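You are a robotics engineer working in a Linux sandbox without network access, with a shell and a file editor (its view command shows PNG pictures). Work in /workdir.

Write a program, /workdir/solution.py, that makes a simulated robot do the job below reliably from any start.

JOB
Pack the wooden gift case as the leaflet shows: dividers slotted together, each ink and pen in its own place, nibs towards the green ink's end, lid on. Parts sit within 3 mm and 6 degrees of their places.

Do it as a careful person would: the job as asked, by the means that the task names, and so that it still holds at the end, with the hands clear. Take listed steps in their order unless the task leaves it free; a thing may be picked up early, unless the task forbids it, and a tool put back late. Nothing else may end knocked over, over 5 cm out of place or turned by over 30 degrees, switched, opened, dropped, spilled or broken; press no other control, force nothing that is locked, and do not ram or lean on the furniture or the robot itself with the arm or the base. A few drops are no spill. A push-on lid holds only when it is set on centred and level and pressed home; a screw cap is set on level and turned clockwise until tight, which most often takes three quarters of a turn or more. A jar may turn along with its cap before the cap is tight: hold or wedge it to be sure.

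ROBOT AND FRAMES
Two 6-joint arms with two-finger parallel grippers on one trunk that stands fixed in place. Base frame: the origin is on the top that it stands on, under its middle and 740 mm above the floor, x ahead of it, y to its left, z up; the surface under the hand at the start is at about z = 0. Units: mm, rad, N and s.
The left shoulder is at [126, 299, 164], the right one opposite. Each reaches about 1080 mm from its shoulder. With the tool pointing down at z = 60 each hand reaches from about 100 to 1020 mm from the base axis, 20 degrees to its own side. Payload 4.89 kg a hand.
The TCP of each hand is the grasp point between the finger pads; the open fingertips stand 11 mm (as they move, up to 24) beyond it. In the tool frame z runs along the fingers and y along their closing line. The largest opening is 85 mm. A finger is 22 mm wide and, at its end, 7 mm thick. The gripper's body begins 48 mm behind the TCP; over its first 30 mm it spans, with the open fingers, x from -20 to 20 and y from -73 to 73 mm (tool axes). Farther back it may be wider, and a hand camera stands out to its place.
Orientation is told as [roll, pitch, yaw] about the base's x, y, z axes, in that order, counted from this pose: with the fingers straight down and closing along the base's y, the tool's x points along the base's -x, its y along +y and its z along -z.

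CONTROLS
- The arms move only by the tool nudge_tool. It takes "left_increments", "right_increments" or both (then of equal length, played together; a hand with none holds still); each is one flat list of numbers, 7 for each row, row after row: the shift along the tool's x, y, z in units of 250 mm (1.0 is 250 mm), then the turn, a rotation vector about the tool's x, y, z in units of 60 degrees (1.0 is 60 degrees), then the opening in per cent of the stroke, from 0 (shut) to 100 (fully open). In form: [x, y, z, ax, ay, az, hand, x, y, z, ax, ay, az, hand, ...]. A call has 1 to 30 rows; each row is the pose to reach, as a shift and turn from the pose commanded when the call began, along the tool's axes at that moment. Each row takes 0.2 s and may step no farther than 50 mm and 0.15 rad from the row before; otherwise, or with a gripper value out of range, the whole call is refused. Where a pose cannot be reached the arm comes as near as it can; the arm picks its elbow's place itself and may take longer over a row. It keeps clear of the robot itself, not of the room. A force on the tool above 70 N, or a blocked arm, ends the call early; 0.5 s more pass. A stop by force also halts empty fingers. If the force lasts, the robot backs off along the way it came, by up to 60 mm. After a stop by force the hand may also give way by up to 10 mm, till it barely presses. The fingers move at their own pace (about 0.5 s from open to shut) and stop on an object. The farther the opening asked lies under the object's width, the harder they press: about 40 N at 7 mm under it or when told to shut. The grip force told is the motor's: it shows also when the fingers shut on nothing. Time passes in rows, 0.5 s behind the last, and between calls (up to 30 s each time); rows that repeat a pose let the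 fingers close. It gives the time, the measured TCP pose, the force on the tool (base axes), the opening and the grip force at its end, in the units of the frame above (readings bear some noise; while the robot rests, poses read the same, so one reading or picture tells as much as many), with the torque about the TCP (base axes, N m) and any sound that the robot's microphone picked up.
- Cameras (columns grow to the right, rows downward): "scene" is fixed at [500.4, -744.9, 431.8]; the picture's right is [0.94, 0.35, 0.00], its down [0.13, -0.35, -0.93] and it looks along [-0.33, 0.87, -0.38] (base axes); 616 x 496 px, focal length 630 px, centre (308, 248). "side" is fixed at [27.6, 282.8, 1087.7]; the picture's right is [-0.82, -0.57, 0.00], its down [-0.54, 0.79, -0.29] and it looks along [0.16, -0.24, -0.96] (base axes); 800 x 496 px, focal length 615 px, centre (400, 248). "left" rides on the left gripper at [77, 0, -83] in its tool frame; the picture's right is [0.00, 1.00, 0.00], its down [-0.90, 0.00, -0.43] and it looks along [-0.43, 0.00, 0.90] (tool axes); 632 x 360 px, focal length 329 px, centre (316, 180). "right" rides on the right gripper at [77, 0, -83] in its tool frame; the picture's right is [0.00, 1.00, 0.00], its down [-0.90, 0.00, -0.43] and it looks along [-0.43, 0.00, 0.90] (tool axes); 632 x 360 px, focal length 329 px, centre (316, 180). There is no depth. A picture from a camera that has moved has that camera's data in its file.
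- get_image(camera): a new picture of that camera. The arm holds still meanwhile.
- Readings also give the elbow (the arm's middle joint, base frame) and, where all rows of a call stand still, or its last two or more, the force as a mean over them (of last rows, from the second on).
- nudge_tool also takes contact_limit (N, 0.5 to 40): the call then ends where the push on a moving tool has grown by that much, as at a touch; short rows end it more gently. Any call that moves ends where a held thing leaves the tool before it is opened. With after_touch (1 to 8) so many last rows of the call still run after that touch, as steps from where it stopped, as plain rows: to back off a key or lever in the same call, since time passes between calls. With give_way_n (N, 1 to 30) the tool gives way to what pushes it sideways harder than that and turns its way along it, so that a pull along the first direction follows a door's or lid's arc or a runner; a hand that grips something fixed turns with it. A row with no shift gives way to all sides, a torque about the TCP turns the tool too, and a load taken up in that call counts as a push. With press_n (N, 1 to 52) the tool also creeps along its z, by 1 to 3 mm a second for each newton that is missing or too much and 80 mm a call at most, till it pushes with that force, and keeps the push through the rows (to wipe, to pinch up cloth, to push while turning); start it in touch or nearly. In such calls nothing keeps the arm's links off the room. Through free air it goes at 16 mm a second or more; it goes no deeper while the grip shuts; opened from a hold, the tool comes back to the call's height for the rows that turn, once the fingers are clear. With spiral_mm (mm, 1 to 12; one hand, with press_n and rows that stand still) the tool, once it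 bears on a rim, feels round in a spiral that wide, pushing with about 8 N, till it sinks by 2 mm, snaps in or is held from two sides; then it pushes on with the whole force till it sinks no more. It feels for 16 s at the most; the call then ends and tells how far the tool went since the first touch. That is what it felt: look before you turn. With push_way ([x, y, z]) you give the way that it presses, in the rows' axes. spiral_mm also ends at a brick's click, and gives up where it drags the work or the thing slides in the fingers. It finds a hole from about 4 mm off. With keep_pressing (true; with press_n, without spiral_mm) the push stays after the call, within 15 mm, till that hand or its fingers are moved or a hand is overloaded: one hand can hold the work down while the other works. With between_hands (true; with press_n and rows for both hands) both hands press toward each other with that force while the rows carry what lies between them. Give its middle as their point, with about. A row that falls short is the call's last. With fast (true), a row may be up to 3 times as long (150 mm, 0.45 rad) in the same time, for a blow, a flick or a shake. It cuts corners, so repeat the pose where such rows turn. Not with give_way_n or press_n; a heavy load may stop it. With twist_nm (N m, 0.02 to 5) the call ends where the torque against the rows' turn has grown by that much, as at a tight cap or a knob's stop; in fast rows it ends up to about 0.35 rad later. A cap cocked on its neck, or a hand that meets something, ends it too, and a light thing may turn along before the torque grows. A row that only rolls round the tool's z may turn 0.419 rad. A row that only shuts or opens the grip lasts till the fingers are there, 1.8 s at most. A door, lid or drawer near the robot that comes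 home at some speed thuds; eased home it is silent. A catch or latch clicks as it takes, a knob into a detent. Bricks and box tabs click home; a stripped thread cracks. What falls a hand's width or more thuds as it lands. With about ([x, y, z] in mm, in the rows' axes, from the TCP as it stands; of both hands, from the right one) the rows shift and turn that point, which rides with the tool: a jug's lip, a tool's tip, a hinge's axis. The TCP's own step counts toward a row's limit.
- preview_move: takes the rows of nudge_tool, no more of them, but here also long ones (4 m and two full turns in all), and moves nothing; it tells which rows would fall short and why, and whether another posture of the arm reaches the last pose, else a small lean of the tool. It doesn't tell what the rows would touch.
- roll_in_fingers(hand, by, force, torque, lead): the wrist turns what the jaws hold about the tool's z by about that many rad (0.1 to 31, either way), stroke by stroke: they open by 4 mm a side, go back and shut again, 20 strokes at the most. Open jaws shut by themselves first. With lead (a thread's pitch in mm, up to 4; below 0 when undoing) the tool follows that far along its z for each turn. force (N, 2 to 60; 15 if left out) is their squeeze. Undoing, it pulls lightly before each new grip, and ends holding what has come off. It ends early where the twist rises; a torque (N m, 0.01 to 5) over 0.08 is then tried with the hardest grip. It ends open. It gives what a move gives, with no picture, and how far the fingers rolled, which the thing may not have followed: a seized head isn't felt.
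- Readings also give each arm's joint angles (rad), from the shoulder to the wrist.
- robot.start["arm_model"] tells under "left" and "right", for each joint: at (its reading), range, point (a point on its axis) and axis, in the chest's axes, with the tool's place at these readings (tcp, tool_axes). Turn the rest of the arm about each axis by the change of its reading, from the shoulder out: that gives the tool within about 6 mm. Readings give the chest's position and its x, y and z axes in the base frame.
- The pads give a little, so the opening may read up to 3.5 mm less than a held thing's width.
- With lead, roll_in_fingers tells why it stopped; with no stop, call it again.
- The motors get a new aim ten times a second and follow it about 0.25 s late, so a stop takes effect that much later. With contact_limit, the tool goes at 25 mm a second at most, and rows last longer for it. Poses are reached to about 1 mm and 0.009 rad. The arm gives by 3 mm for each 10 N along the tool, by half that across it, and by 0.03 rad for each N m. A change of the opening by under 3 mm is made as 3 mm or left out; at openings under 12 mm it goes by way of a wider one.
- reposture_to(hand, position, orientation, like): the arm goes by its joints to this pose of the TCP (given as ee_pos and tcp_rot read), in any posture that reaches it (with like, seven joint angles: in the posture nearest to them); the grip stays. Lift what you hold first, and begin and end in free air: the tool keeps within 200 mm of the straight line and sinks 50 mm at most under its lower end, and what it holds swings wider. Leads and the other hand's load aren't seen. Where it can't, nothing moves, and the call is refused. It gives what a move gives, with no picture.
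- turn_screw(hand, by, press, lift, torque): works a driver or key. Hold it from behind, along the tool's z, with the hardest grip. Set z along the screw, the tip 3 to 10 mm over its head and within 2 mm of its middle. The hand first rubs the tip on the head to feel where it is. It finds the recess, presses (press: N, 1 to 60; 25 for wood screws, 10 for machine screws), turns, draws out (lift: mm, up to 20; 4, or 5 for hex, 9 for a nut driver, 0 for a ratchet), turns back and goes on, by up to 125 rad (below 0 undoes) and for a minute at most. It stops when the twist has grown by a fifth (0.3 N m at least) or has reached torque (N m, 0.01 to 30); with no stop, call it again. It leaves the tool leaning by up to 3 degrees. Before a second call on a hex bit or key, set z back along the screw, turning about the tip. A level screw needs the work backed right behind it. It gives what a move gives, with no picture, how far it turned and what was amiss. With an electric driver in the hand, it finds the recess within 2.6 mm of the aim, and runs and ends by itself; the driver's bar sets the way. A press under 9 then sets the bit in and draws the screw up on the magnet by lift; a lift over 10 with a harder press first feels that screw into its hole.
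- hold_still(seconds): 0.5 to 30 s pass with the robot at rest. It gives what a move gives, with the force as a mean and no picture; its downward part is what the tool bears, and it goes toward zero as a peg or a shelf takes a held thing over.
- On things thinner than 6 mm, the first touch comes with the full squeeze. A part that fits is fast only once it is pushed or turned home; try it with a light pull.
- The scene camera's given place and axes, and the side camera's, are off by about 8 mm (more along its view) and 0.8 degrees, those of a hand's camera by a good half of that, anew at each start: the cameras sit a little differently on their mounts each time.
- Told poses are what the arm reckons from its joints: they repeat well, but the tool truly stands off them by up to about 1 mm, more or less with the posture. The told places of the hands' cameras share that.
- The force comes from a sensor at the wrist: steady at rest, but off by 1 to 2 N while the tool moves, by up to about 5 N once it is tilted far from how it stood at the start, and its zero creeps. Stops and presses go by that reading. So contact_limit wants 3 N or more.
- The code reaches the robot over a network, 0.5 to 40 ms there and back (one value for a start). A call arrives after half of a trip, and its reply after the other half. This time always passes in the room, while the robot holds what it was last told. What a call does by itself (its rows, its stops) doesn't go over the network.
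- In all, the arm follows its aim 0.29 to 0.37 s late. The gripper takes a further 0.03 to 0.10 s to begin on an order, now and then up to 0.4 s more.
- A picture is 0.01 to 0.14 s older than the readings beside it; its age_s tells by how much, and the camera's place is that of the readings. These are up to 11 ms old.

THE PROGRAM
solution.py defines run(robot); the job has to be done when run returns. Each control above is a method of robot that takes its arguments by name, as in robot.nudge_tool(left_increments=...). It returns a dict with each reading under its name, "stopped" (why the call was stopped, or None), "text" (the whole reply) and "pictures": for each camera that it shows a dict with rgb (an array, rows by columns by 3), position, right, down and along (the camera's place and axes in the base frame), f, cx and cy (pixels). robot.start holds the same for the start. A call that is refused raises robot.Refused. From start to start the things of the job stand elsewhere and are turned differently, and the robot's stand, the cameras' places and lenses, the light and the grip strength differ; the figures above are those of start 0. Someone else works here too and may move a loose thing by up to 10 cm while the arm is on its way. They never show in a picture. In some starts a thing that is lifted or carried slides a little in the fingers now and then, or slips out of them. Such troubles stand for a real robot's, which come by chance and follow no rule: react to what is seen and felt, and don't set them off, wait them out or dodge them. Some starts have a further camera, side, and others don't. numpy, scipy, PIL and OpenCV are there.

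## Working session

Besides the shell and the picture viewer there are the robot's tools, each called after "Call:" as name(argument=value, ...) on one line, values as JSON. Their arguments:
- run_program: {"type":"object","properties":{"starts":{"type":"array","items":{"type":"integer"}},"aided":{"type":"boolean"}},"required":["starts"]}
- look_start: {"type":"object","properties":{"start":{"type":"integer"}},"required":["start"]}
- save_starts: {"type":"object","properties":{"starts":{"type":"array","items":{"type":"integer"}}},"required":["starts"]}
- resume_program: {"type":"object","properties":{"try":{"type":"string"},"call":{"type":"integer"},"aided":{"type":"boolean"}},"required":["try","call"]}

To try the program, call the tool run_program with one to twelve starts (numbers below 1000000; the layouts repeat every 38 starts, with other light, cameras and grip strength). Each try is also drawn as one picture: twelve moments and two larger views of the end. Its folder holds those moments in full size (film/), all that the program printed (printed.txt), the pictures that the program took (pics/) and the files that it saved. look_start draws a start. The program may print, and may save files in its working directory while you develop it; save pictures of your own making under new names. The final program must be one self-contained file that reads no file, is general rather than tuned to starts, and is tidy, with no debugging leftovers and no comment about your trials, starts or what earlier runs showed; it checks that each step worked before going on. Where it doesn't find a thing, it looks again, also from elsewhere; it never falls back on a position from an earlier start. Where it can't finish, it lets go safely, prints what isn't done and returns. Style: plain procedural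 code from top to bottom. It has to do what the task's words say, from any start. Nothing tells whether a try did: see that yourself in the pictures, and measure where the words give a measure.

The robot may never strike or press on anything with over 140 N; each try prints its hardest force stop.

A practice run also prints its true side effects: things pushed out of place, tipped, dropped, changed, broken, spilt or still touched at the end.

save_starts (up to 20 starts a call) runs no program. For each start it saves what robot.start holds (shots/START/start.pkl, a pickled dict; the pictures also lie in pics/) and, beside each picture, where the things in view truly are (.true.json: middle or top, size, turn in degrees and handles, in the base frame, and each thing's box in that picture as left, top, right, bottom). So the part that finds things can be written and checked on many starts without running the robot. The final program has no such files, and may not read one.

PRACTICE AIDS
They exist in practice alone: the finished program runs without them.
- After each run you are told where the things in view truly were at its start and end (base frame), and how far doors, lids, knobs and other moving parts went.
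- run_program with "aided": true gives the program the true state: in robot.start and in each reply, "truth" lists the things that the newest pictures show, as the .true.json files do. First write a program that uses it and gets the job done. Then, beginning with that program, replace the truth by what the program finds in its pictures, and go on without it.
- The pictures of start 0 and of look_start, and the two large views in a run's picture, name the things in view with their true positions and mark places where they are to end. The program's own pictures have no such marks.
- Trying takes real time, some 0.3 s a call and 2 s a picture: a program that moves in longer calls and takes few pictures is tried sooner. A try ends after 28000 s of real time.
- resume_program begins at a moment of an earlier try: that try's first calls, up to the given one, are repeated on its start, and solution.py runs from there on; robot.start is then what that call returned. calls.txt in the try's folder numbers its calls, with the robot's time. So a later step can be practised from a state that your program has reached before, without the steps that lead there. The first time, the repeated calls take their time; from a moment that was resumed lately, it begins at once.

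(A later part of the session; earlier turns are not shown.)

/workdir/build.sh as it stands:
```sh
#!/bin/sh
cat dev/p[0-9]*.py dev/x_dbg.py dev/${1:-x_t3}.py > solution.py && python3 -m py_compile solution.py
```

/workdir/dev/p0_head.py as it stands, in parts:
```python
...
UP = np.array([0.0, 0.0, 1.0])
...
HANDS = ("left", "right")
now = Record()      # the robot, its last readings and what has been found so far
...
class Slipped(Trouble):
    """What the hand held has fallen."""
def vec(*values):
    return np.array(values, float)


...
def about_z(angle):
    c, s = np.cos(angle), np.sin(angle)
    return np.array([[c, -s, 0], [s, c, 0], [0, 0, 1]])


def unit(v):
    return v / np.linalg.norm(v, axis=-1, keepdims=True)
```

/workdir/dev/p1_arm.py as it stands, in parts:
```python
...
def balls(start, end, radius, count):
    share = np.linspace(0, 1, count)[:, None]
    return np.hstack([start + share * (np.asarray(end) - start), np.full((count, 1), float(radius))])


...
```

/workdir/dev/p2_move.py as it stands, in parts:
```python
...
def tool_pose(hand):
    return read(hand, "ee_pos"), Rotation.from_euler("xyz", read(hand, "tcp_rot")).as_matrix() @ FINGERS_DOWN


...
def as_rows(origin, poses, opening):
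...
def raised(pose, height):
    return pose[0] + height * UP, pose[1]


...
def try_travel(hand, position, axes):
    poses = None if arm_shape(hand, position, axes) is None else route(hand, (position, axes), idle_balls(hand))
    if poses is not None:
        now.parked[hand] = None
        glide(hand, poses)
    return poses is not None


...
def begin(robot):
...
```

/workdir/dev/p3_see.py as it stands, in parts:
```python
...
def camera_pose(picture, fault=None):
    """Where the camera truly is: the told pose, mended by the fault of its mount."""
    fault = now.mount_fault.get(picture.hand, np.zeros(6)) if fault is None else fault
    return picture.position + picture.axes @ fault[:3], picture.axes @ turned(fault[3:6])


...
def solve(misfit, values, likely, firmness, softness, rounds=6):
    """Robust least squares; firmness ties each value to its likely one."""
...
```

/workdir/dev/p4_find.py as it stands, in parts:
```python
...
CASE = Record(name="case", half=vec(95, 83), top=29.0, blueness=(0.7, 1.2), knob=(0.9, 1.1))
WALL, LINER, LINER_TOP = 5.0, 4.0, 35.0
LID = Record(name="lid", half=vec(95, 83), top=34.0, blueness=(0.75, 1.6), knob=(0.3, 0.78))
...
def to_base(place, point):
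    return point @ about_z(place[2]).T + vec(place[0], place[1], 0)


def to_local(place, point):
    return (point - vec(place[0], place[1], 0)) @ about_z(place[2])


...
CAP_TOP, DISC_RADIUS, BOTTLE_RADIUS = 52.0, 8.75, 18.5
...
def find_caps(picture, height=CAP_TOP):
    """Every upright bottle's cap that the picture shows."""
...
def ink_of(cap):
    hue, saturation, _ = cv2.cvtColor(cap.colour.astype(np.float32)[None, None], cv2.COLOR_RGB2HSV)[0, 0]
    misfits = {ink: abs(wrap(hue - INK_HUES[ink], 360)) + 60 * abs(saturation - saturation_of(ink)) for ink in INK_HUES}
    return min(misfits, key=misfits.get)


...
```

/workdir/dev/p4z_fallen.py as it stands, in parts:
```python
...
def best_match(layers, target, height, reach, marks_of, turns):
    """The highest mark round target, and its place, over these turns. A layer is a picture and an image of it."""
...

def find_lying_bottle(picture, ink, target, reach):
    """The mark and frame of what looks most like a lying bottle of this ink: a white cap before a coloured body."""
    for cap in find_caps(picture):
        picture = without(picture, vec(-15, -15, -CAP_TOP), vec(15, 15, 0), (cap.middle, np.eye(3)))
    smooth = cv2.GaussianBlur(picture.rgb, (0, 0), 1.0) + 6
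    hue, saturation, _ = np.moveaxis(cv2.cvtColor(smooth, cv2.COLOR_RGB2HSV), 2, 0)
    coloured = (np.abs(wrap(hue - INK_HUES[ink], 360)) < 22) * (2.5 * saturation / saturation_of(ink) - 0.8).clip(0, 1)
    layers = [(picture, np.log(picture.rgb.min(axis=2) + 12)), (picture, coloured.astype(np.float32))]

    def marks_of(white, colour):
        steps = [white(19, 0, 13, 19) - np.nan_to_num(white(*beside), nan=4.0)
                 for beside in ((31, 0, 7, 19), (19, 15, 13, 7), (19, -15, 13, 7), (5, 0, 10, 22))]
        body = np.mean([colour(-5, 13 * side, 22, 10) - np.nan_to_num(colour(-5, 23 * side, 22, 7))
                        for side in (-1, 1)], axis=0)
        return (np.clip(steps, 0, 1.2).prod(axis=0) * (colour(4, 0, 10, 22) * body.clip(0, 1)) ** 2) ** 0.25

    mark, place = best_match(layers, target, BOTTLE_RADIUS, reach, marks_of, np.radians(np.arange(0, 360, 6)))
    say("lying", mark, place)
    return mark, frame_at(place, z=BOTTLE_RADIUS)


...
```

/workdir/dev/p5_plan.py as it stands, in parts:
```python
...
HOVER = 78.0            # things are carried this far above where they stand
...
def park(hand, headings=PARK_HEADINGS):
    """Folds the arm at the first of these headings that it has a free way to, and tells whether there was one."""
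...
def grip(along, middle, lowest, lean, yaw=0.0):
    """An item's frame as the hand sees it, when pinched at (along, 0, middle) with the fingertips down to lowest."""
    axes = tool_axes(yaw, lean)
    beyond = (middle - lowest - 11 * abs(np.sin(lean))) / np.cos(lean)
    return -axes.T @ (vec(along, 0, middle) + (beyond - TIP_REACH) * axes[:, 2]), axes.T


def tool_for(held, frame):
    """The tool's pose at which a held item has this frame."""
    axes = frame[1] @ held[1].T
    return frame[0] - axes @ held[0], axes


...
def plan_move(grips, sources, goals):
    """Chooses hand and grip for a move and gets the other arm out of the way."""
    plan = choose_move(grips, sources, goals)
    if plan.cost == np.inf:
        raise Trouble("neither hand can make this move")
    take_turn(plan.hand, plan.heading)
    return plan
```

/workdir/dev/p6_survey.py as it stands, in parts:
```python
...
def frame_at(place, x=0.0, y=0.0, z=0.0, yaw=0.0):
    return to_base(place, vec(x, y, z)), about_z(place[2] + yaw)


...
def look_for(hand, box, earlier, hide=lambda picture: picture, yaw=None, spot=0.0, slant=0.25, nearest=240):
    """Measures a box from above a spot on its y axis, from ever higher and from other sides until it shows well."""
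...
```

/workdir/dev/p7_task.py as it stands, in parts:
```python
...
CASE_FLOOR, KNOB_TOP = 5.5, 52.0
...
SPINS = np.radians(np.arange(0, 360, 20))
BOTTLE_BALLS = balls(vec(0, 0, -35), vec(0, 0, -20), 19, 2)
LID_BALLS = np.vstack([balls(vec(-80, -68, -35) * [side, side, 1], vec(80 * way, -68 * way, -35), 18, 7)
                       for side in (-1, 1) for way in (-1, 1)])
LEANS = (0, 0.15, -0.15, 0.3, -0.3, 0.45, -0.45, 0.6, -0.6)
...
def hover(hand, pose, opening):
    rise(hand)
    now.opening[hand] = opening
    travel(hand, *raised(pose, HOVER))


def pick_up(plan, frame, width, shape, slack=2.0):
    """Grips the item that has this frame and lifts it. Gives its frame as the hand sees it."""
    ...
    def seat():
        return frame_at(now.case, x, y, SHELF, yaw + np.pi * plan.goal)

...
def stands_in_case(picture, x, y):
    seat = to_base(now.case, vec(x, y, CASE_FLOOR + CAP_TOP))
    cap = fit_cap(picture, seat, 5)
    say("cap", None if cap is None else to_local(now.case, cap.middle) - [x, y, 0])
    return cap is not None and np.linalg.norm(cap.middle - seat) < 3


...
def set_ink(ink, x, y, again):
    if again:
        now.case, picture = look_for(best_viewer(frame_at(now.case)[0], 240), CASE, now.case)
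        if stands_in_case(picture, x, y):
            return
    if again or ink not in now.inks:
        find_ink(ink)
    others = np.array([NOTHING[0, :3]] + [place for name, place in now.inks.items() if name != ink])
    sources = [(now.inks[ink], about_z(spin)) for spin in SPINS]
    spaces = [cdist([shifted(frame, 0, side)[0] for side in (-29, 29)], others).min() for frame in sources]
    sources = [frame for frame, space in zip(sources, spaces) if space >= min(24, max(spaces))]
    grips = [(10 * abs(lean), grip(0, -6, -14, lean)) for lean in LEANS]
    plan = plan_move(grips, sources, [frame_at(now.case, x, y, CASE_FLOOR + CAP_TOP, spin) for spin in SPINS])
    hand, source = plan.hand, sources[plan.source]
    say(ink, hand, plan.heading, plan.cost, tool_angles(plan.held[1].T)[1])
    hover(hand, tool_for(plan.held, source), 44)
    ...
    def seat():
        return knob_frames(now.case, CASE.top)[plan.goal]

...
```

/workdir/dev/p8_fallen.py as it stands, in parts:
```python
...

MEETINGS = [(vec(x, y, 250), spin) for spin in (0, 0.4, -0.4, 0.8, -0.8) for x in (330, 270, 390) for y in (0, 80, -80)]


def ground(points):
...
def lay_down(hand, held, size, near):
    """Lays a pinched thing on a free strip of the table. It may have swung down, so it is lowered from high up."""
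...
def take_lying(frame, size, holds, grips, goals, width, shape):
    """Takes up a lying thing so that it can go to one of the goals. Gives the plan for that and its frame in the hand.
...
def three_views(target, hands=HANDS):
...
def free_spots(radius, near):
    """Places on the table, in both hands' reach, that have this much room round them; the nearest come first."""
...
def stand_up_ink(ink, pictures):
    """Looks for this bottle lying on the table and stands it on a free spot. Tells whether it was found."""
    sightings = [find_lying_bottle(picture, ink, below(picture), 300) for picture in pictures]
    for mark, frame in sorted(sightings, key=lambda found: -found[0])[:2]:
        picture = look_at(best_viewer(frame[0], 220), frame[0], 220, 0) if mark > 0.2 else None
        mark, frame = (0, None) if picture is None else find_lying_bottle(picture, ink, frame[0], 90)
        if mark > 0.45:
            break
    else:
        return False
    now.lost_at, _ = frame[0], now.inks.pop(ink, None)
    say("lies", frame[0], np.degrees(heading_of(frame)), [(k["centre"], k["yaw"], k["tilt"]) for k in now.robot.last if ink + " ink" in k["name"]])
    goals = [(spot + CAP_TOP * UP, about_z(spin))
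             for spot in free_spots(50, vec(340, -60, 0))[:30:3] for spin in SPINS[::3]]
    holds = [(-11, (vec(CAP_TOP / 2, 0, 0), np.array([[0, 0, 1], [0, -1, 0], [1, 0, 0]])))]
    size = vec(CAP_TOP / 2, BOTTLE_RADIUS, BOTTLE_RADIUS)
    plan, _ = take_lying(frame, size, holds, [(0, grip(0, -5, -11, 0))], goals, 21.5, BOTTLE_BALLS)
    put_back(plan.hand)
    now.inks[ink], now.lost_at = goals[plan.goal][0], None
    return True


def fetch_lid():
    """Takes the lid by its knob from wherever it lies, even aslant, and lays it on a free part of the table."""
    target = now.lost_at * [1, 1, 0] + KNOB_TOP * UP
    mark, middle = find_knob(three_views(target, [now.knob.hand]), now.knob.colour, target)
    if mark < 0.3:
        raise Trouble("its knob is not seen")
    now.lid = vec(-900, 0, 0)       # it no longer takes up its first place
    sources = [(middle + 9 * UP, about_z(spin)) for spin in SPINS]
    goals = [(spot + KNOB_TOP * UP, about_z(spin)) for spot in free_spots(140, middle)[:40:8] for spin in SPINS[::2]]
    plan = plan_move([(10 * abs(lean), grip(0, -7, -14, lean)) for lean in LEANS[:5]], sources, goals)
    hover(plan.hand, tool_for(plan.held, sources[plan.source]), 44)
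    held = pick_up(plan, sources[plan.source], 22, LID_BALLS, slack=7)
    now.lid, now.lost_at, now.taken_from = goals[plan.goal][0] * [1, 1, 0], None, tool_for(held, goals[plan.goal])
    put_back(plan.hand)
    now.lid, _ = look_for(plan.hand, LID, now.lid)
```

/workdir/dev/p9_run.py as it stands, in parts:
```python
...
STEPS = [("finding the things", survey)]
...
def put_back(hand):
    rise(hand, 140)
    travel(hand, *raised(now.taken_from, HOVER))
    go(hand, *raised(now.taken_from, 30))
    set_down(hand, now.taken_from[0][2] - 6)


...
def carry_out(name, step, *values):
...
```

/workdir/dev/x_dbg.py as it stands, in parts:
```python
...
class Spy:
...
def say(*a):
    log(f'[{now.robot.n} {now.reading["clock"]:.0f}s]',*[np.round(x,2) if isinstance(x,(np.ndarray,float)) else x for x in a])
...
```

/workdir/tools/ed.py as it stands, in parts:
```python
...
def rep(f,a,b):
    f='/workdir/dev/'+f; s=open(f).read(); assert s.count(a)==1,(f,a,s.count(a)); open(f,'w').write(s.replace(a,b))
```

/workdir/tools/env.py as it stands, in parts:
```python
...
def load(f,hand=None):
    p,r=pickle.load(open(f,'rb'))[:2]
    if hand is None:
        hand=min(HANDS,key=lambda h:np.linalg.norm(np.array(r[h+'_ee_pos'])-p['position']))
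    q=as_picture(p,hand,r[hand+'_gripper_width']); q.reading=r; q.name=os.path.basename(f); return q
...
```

```bash
cd /workdir && cat dev/p3_see.py dev/p1_arm.py; cat dev/x_dbg.py dev/x_h.py dev/x_r.py
```

```text
# ---------------------------------------------------------------- pictures and edges

def corners(low, high):
    return np.array([[x, y, z] for x in (low[0], high[0]) for y in (low[1], high[1]) for z in (low[2], high[2])], float)


def as_picture(shot, hand, opening):
    """A picture with its camera's data and a mask of what the fingers leave free."""
    rgb = shot["rgb"].astype(np.float32)
    picture = Record(rgb=rgb, grey=cv2.GaussianBlur(rgb.mean(axis=2), (0, 0), 0.6), hand=hand, f=shot["f"],
                     centre=vec(shot["cx"], shot["cy"]) - 0.5, position=np.array(shot["position"], float),
                     axes=Rotation.from_matrix(np.array([shot["right"], shot["down"], shot["along"]]).T).as_matrix(),
                     free=np.ones(rgb.shape[:2], np.uint8))
    if hand is not None:
        tip, fault = 24 - 13 * (opening / 85) ** 2, now.mount_fault.get(hand, np.zeros(6))
        for side in (-1, 1):
            for low, high in (((-12, opening / 2 - 2, tip - 40), (12, opening / 2 + 10, tip)),
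                              ((-15, opening / 2 - 2, tip - 58), (15, opening / 2 + 24, tip - 38))):
                seen = ((corners(low, high) * [1, side, 1] - CAMERA_AT) @ CAMERA_AXES - fault[:3]) @ turned(fault[3:])
                outline = picture.centre + picture.f * seen[:, :2] / seen[:, 2:]
                cv2.fillConvexPoly(picture.free, cv2.convexHull(outline.astype(np.int32)), 0)
        picture.free = cv2.erode(picture.free, np.ones((7, 7), np.uint8))
    return picture


def take_picture(hand):
    return as_picture(now.robot.get_image(camera=hand)["pictures"][hand], hand, float(read(hand, "gripper_width")))


def camera_pose(picture, fault=None):
    """Where the camera truly is: the told pose, mended by the fault of its mount."""
    fault = now.mount_fault.get(picture.hand, np.zeros(6)) if fault is None else fault
    return picture.position + picture.axes @ fault[:3], picture.axes @ turned(fault[3:6])


def project(picture, points, fault=None):
    position, axes = camera_pose(picture, fault)
    seen = (points - position) @ axes
    return picture.centre + picture.f * seen[..., :2] / np.maximum(seen[..., 2:], 1.0)


def on_level(picture, pixels, height):
    """Where the sight lines through these pixels meet a level plane."""
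    position, axes = camera_pose(picture)
    pixels = np.asarray(pixels, float)
    rays = np.concatenate([(pixels - picture.centre) / picture.f, np.ones(pixels.shape[:-1] + (1,))], -1) @ axes.T
    return position + rays * (height - position[2]) / rays[..., 2:]


def sample(image, pixels):
    pixels = np.clip(pixels, -10, 5000).astype(np.float32)
    return cv2.remap(image, pixels[..., 0], pixels[..., 1], cv2.INTER_LINEAR, borderMode=cv2.BORDER_REPLICATE)


def in_sight(picture, pixels):
    height, width = picture.free.shape
    column, row = np.round(np.moveaxis(np.clip(pixels, -10, 5000), -1, 0)).astype(int)
    inside = (column >= 2) & (column < width - 2) & (row >= 2) & (row < height - 2)
    return inside & (picture.free[np.clip(row, 0, height - 1), np.clip(column, 0, width - 1)] > 0)


def edge(start, end, bright, spacing=3.0):
    """Points along a straight edge; each row holds the point, the edge's direction and the way to its bright side."""
    start, end = np.array(start, float), np.array(end, float)
    count = max(2, int(np.linalg.norm(end - start) / spacing))
    points = start + (np.arange(count)[:, None] + 0.5) / count * (end - start)
    return np.stack([points, np.tile(unit(end - start), (count, 1)), np.tile(np.array(bright, float), (count, 1))], 1)


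def placed(place, edges):
    """Edges of a thing that stands at place (x, y, yaw)."""
    moved = edges @ about_z(place[2]).T
    moved[:, 0, :2] += place[:2]
    return moved


def find_edges(picture, edges, reach, image=None, least=0.06, fault=None):
    """Looks up to reach pixels to either side of each edge point for the step from dark to bright."""
    image = picture.grey if image is None else image
    pixels = project(picture, edges[:, 0], fault)
    along, brighter = (project(picture, edges[:, 0] + edges[:, k], fault) - pixels for k in (1, 2))
    along /= np.linalg.norm(along, axis=1, keepdims=True) + 1e-9
    across = along[:, ::-1] * [1, -1]
    across *= np.where(np.sum(brighter * across, 1) < 0, -1, 1)[:, None]
    offsets = np.arange(-reach - 2, reach + 2.1, 0.5)
    lines = pixels[:, None] + offsets[:, None] * across[:, None]
    profile = np.mean([sample(image, lines + shift * along[:, None]) for shift in (-1.2, 0, 1.2)], axis=0)
    slope = profile[:, 2:] - profile[:, :-2]
    contrast = slope / (profile[:, 1:-1] + 12)
    peaks = (slope[:, 1:-1] >= slope[:, :-2]) & (slope[:, 1:-1] > slope[:, 2:]) & in_sight(picture, lines[:, 2:-2])
    best = np.argmax(peaks * contrast[:, 1:-1] * np.exp(-0.5 * (offsets[2:-2] / (reach + 1)) ** 2), axis=1)
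    rows = np.arange(len(edges))
    before, top, after = (slope[rows, best + k] for k in range(3))
    offset = offsets[best + 2] + 0.25 * (before - after) / np.minimum(before - 2 * top + after, -1e-6)
    visible = in_sight(picture, pixels)
    return Record(pixels=pixels + offset[:, None] * across, across=across, visible=visible,
                  found=visible & peaks[rows, best] & (contrast[rows, best + 1] > least))


def misses(picture, hits, points, fault=None):
    """How far, in pixels, the model's edge points lie inside the edges that were found for them."""
    return np.sum((project(picture, points, fault) - hits.pixels) * hits.across, axis=1)[hits.found]


def solve(misfit, values, likely, firmness, softness, rounds=6):
    """Robust least squares; firmness ties each value to its likely one."""
    for _ in range(rounds):
        miss = misfit(values)
        slopes = np.array([(misfit(values + step) - miss) * 1e4 for step in np.eye(len(values)) / 1e4])
        weighted = slopes / (1 + (miss / softness) ** 2)
        values = values - np.linalg.solve(weighted @ slopes.T + np.diag(firmness ** 2),
                                          weighted @ miss + firmness ** 2 * (values - likely))
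    return values


# ---------------------------------------------------------------- the arms' geometry

FINGERS_DOWN = np.diag([-1.0, 1.0, -1.0])
SIDE = {"left": 1, "right": -1}
ARM_BASE = {"left": vec(60, 420, 164), "right": vec(60, -420, 164)}
UPPER_ARM, FOREARM, WRIST_OFFSET, WRIST_LINK, HAND_LENGTH = 425.0, 392.0, 134.0, 100.0, 242.0
JOINT_RANGE = np.array([[-2.96, 2.96], [-1.65, 1.95], [0.3, 2.86], [-1.15, 4.76], [0.35, 2.79], [-3.05, 3.05]])
CAMERA_AT = vec(77, 0, -83)
CAMERA_AXES = np.array([[0, -0.9018, -0.4322], [1, 0, 0], [0, -0.4322, 0.9018]])
TIP_REACH = 24.0        # how far the nearly shut fingertips stand beyond the TCP
LOW_THINGS = 58.0       # nothing that is handled here stands higher


def tool_axes(yaw, lean=0.0, sway=0.0):
    """Fingers down, turned by yaw. A positive lean lifts the camera's side; sway tips along the closing line."""
    return about_z(yaw) @ turned([sway, 0, 0]) @ turned([0, lean, 0]) @ FINGERS_DOWN


def tool_angles(axes):
    """Yaw, lean and sway of these axes."""
    return Rotation.from_matrix(axes @ FINGERS_DOWN).as_euler("ZXY")[[0, 2, 1]]


def balls(start, end, radius, count):
    share = np.linspace(0, 1, count)[:, None]
    return np.hstack([start + share * (np.asarray(end) - start), np.full((count, 1), float(radius))])


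def moved_balls(some, frame):
    return np.hstack([frame[0] + some[:, :3] @ frame[1].T, some[:, 3:]])


NOTHING = np.array([[0, 0, -5000.0, 0]])
POLE = np.vstack([balls(vec(-5, 0, 0), vec(-5, 0, 30), 58, 2), balls(vec(-95, 0, 108), vec(50, 0, 108), 36, 7),
                  balls(vec(-8, 0, 120), vec(-165, 0, 900), 22, 27)])
HAND_BALLS = np.vstack([balls(vec(0, -48, -62), vec(0, 48, -62), 24, 4), balls(vec(0, 0, -120), vec(0, 0, -260), 40, 6),
                        balls(vec(45, 0, -112), vec(82, 0, -95), 19, 3)])


def arm_shape(hand, position, axes):
    """Joint angles and covering balls of the arm with its tool at this pose; None if out of reach."""
    side, base = SIDE[hand], ARM_BASE[hand]
    wrist = position - HAND_LENGTH * axes[:, 2]
    radius = np.hypot(*(wrist - base)[:2])
    if radius < WRIST_OFFSET + 15:
        return None
    heading = np.arctan2(*(wrist - base)[1::-1]) + side * np.arcsin(WRIST_OFFSET / radius)
    ahead, inward = vec(np.cos(heading), np.sin(heading), 0), side * vec(np.sin(heading), -np.cos(heading), 0)
    link = side * unit(np.cross(inward, axes[:, 2]))
    knuckle = wrist - WRIST_LINK * link
    out, high = (knuckle - base) @ ahead, (knuckle - base)[2]
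    bend = (out ** 2 + high ** 2 - UPPER_ARM ** 2 - FOREARM ** 2) / (2 * UPPER_ARM * FOREARM)
    if abs(bend) >= 1:
        return None
    bend = np.arccos(bend)
    lift = np.arctan2(out, high) - np.arctan2(FOREARM * np.sin(bend), UPPER_ARM + FOREARM * np.cos(bend))
    joints = vec(-side * heading, lift, bend, lift + bend + np.arctan2(link[2], link @ ahead),
                 np.arccos(-inward @ axes[:, 2]), side * np.arctan2(link @ -axes[:, 1], link @ -axes[:, 0]))
    elbow = base + UPPER_ARM * (np.sin(lift) * ahead + np.cos(lift) * UP)
    return Record(joints=joints, heading=heading, gripper=moved_balls(HAND_BALLS, (position, axes)),
                  forearm=balls(elbow + 7 * inward, knuckle - 127 * inward, 40, 14),
                  foot=balls(base - 150 * UP, base + 20 * UP, 63, 6),
                  upper=np.vstack([balls(base + 40 * inward, base + 155 * inward, 61, 4),
                                   balls(base + 138 * inward, elbow + 138 * inward, 52, 13)]),
                  elbow=balls(elbow + 25 * inward, elbow + 145 * inward, 58, 4),
                  wrist=np.vstack([balls(knuckle - 145 * inward, knuckle, 42, 6),
                                   balls(knuckle - 20 * link, wrist, 42, 5)]))


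def gap(first, second):
    return (cdist(first[:, :3], second[:, :3]) - first[:, 3:] - second[:, 3]).min()


def all_balls(shape):
    return np.vstack([shape.foot, shape.upper, shape.elbow, shape.forearm, shape.wrist, shape.gripper])


def rooms(hand, position, axes, other_arm=None):
    """The room, in mm, that the arm and its load have at this pose: to itself, its joints' ends and other things."""
    shape = arm_shape(hand, position, axes)
    if shape is None:
        return np.full(11, -200.0)
    far, near, whole = np.vstack([shape.wrist, shape.gripper]), np.vstack([shape.foot, shape.upper]), all_balls(shape)
    spread = (30 if position[2] > 90 else 18) * axes[:, 1]      # near the table the jaws are never wide open
    tips = balls(position - spread, position + spread, 16, 3)
    other_arm = NOTHING if other_arm is None else other_arm
    load = -NOTHING if now.load[hand] is None else moved_balls(now.load[hand], (position, axes))
    return vec(300 * min((shape.joints - JOINT_RANGE[:, 0]).min(), (JOINT_RANGE[:, 1] - shape.joints).min()),
               gap(np.vstack([far, shape.forearm[7:]]), near) - 26, gap(shape.gripper, shape.forearm) - 22,
               gap(whole, POLE) - 5, gap(shape.upper, POLE) - 22, (far[:, 2] - far[:, 3]).min() - now.low_things + 10,
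               (now.bounds - whole[:, :2] - whole[:, 3:]).min(), gap(whole, other_arm) - 55,
               gap(np.vstack([far, shape.forearm, tips]), now.tall_things),
               min([200] + [400 * np.linalg.norm(shape.joints - joints) - 70 for joints in now.refused[hand]]),
               gap(load, np.vstack([near, POLE, other_arm, now.tall_things])))


def clearance(hand, position, axes, other_arm=None):
    return rooms(hand, position, axes, other_arm).min()

import pickle, time, json
def log(*a):
    with open('log.txt','a') as f: print(*a,file=f)
class Spy:
    def __init__(s, robot):
        s.r=robot; s.start=robot.start; s.Refused=robot.Refused; s.n=0; s.meta=[]; s.truth={}; s.tag=''; s.loud=False; s.hold=None; s.count_previews=True; s.pv=0
        s.note(robot.start)
    def note(s,r):
        t=r.get('truth')
        if t:
            s.last=t['things'] if isinstance(t,dict) else t
    def watch(s,r,h):
        if not r.get('truth'): return
        if r[h+'_gripper_force']<10: s.hold=None; return
        P=np.array(r[h+'_ee_pos']); R=Rotation.from_euler("xyz",r[h+'_tcp_rot']).as_matrix()@FINGERS_DOWN
        c=[k for k in s.last if 'case' not in k['name'] and 'centre' in k and (s.hold is None or k['name']==s.hold[0])]
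        if not c: return
        k=min(c,key=lambda k:np.linalg.norm(np.array(k['centre'])-P)); o=(np.array(k['centre'])-P)@R
        if s.hold is None:
            if np.linalg.norm(o)<45: s.hold=(k['name'],o)
        elif np.linalg.norm(o-s.hold[1])>2.0:
            log(f"  SLID #{s.n} {k['name']} {np.round(o-s.hold[1],1)} tilt {k['tilt']} z {P[2]:.0f} w {r[h+'_gripper_width']}"); s.hold=(k['name'],o)
    def __getattr__(s,name):
        def call(**k):
            s.n+=name!='preview_move' or s.count_previews
            r=getattr(s.r,name)(**k); s.note(r)
            if name=='nudge_tool': s.watch(r,'left' if 'left_increments' in k else 'right')
            if name=='nudge_tool' and 'out of reach' in r['text']: log('REACH',s.n,r['text'][r['text'].index('out of reach'):][:200].replace('\n',' '))
            if name=='preview_move' and (s.pv<1 or 'row ' in r['text'] and 'short' in r['text']): s.pv+=1; log('PREVIEW',s.n,r['text'][:400].replace('\n',' '))
            if name=='get_image':
                import copy
                state={a:copy.deepcopy(b) for a,b in vars(now).items() if a not in('robot','reading','pictures')}
                s.meta.append(dict(n=s.n,hand=k['camera'],tag=s.tag,reading={a:b for a,b in now.reading.items() if a not in('pictures','truth')},
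                                   state=state,truth=getattr(s,'last',None),shot={a:b for a,b in r['pictures'][k['camera']].items() if a!='rgb'}))
                pickle.dump(s.meta,open('meta.pk','wb'))
            elif name=='nudge_tool' and (s.loud or r['stopped'] and 'as was asked' not in r['stopped'] or r.get('sound')):
                h='left' if 'left_increments' in k else 'right'
                log(f"  #{s.n} {h[0]} p{np.round(r[h+'_ee_pos'],1)} F{np.round(r[h+'_force'],1)} M{np.round(r[h+'_moment'],2)} w{r[h+'_gripper_width']} g{r[h+'_gripper_force']} {(r['stopped'] or '')[:90]} {r.get('sound') or ''}")
            return r
        return call
def say(*a):
    log(f'[{now.robot.n} {now.reading["clock"]:.0f}s]',*[np.round(x,2) if isinstance(x,(np.ndarray,float)) else x for x in a])
def snap(hand,tag):
    old=now.robot.tag; now.robot.tag=tag; p=take_picture(hand); now.robot.tag=old; return p
def restore(robot,d,n):
    robot=Spy(robot); m=[m for m in pickle.load(open(f'/workdir/runs/{d}/meta.pk','rb')) if m['n']<=n][-1]
    vars(now).update(m['state']); now.robot=robot; now.reading=m['reading'] if m['n']==n else robot.start; robot.n=n
    if m['n']!=n: now.aim={h:tool_pose(h) for h in HANDS}
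    return robot,m
def run(robot):
    robot,m=restore(robot,'055_start85',226)
    say(now.lost_at,now.racked)
    for attempt in range(3):
        if free_hands(False) and succeeds('n1',set_divider,'notched',0,0,0,np.pi/2,True): break
    print(open('log.txt').read())
_travel=travel; FR=[0.62,0.8,0.93,1.0,0.3,0.72]; rng=np.random.default_rng(3)
def travel(hand,P,R):
    if now.load[hand] is not None and FR and np.hypot(*(P-now.case)[:2])<10 and np.hypot(*(now.aim[hand][0]-P)[:2])>50:
        f=FR.pop(0); poses=route(hand,(P,R),idle_balls(hand)); L=np.array([np.linalg.norm(q[0]-P) for q in poses])
        poses=[q for a,b in zip([now.aim[hand]]+poses,poses) for q in line(a,b,10)]
        k=int(np.argmin([abs(np.hypot(*(q[0]-P)[:2])-(1-f)*300) for q in poses]))
        glide(hand,poses[:k+1][::-1][::2][::-1] if 0 else poses[:k+1]); 
        if f==1.0: go(hand,P+vec(5,3,0),about_z(0.1)@R)
        now.load[hand]=None; set_jaws(hand,40); now.lost_at=now.aim[hand][0]; say('dropped at',now.lost_at,now.case)
        raise Slipped('DROPPED on purpose')
    _travel(hand,P,R)
def run(robot):
    robot,m=restore(robot,'029_start40',530)
    now.load=dict.fromkeys(HANDS)
    ok=carry_out('lid',set_lid); say('END',ok)
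    for hand in HANDS: park(hand)
```

```bash
cd /workdir && cp -r dev /tmp/dev_ctx11 && cat tools/ed.py && python3 - <<'E'
import sys; sys.path.insert(0,'tools')
from ed import rep
rep('p4z_fallen.py','def find_lying_bottle(picture, ink, target, reach):','def find_lying_bottle(picture, ink, target, reach, height=BOTTLE_RADIUS):')
rep('p4z_fallen.py','best_match(layers, target, BOTTLE_RADIUS, reach, marks_of, np.radians(np.arange(0, 360, 6)))','best_match(layers, target, height, reach, marks_of, np.radians(np.arange(0, 360, 6)))')
rep('p4z_fallen.py','    return mark, frame_at(place, z=BOTTLE_RADIUS)\n','''    return mark, frame_at(place, z=height)


def crossing(sightings):
    """Where the sight lines meet, each given by a picture and a point on it; None unless two or more of them do."""
    if len(sightings) < 2:
        return None
    eyes = np.array([camera_pose(picture)[0] for picture, _ in sightings])
    across = [np.eye(3) - np.outer(way, way) for way in unit([point for _, point in sightings] - eyes)]
    middle = np.linalg.solve(sum(across), sum(flat @ eye for flat, eye in zip(across, eyes)))
    say("crossing", middle, [round(float(np.linalg.norm(flat @ (middle - eye))), 1) for flat, eye in zip(across, eyes)])
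    return middle if max(np.linalg.norm(flat @ (middle - eye)) for flat, eye in zip(across, eyes)) < 6 else None
''')
rep('p8_fallen.py','''def fetch_lid():
''','''def move_to_table(top, opening, radius, shape):
    """Takes a bottle by its cap, or the lid by its knob, and puts it on a free part of the table. Gives the hand."""
    sources = [(top, about_z(spin)) for spin in SPINS]
    goals = [(spot + CAP_TOP * UP, about_z(spin)) for spot in free_spots(radius, top)[:40:8] for spin in SPINS[::2]]
    plan = plan_move([(10 * abs(lean), grip(0, -7, -14, lean)) for lean in LEANS[:5]], sources, goals)
    hover(plan.hand, tool_for(plan.held, sources[plan.source]), opening)
    held = pick_up(plan, sources[plan.source], 22, shape, slack=7)
    now.lost_at, now.taken_from = goals[plan.goal][0], tool_for(held, goals[plan.goal])
    put_back(plan.hand)
    return plan.hand


def take_off_case(ink):
    """Moves this bottle to the table if it has landed on the case or in a wrong place of it, standing or lying."""
    target = frame_at(now.case, z=50)[0]
    pictures = three_views(target)
    top = crossing([(picture, cap.middle)
                    for picture in pictures for cap in find_caps(picture, 72) if ink_of(cap) == ink])
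    say("truth", [(np.round(k["centre"], 1), k["yaw"], k["tilt"]) for k in now.robot.last if ink + " ink" in k["name"]])
    if top is not None:
        if np.all(np.abs(to_local(now.case, top)[:2]) < CASE.half + 8):
            move_to_table(top, 36, 50, BOTTLE_BALLS)
        return
    sightings = [(*find_lying_bottle(picture, ink, target, 170, target[2]), picture) for picture in pictures]
    middle = crossing([(picture, frame[0]) for mark, frame, picture in sightings if mark > 0.3])
    if middle is not None and middle[2] > 30:
        frame = middle, max(sightings, key=lambda sighting: sighting[0])[1][1]
        lowest = np.clip(LINER_TOP - middle[2], -16, -4)
        plan = plan_move([(15 * abs(lean), grip(-9, 0, lowest, lean, yaw)) for lean in LEANS[:5] for yaw in (0, np.pi)],
                         [frame], [frame])
        hover(plan.hand, tool_for(plan.held, frame), 2 * BOTTLE_RADIUS + 12)
        held = pick_up(plan, frame, 2 * BOTTLE_RADIUS, balls(vec(-9, 0, 0), vec(9, 0, 0), 19, 2), slack=9)
        lay_down(plan.hand, held, LYING_BOTTLE, middle)


def fetch_lid():
''')
rep('p8_fallen.py','''    sources = [(middle + 9 * UP, about_z(spin)) for spin in SPINS]
    goals = [(spot + KNOB_TOP * UP, about_z(spin)) for spot in free_spots(140, middle)[:40:8] for spin in SPINS[::2]]
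    plan = plan_move([(10 * abs(lean), grip(0, -7, -14, lean)) for lean in LEANS[:5]], sources, goals)
    hover(plan.hand, tool_for(plan.held, sources[plan.source]), 44)
    held = pick_up(plan, sources[plan.source], 22, LID_BALLS, slack=7)
    now.lid, now.lost_at, now.taken_from = goals[plan.goal][0] * [1, 1, 0], None, tool_for(held, goals[plan.goal])
    put_back(plan.hand)
    now.lid, _ = look_for(plan.hand, LID, now.lid)
''','''    hand = move_to_table(middle + 9 * UP, 44, 140, LID_BALLS)
    now.lid, now.lost_at = now.lost_at * [1, 1, 0], None
    now.lid, _ = look_for(hand, LID, now.lid)
''')
rep('p8_fallen.py','''    size = vec(CAP_TOP / 2, BOTTLE_RADIUS, BOTTLE_RADIUS)
    plan, _ = take_lying(frame, size, holds,''','''    plan, _ = take_lying(frame, LYING_BOTTLE, holds,''')
rep('p8_fallen.py','''for y in (0, 80, -80)]
''','''for y in (0, 80, -80)]
LYING_BOTTLE = vec(CAP_TOP / 2, BOTTLE_RADIUS, BOTTLE_RADIUS)
''')
rep('p7_task.py','''        if stands_in_case(picture, x, y):
            return
''','''        if stands_in_case(picture, x, y):
            now.inks.pop(ink, None)
            return
        take_off_case(ink)
''')
E
cat > dev/x_i.py <<'E'
_bring=bring_over; rng=None; done=set()
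def bring_over(hand,held,seat,low,high,height=HOVER):
    name=getattr(now,'ink_now',None)
    if name and name not in done and low[2]==-64:
        done.add(name)
        pose=raised(tool_for(held,seat()),HOVER)
        start=now.aim[hand][0]
        way=unit((pose[0]-start)*[1,1,0]); back=rng.uniform(0,70)
        mid=to_base(now.case,vec(rng.uniform(-80,80),rng.uniform(-68,68),0)); mid=(mid*[1,1,0]+pose[0]*[1,1,0])/2+pose[0][2]*UP
        speed=rng.choice([4,12,25,35])
        a=(mid-way*speed*3,pose[1])
        if not try_travel(hand,*a): return _bring(hand,held,seat,low,high,height)
        poses=[(a[0]+way*speed*k,pose[1]) for k in range(1,6)]; poses+=poses[-1:]*2
        rows=as_rows(now.aim[hand],poses,0)
        for k in range(1,len(poses)): rows[7*k+6]=55
        now.reading=now.robot.nudge_tool(**{hand+'_increments':rows}); now.aim[hand]=tool_pose(hand); now.opening[hand]=46
        now.reading=now.robot.hold_still(seconds=1.0)
        now.load[hand]=None; now.lost_at=now.aim[hand][0]; say('DROP',name,speed,to_local(now.case,mid))
        raise Slipped('DROPPED on purpose')
    return _bring(hand,held,seat,low,high,height)
def run(robot):
    global rng
    robot=Spy(robot); begin(robot); rng=np.random.default_rng(int(abs(robot.start['left_ee_pos'][0]*10)))
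    for st in STEPS:
        now.ink_now=st[0] if 'ink' in st[0] else None
        ok=carry_out(*st); say('END',st[0],ok)
        if not ok: break
    for hand in HANDS: park(hand)
E
./build.sh x_i && echo ok
```

```text
def sub(f,a,b,new):
    f='/workdir/dev/'+f; s=open(f).read(); i=s.index(a); j=s.index(b,i) if b else len(s); open(f,'w').write(s[:i]+new+s[j:])
def rep(f,a,b):
    f='/workdir/dev/'+f; s=open(f).read(); assert s.count(a)==1,(f,a,s.count(a)); open(f,'w').write(s.replace(a,b))
ok
```

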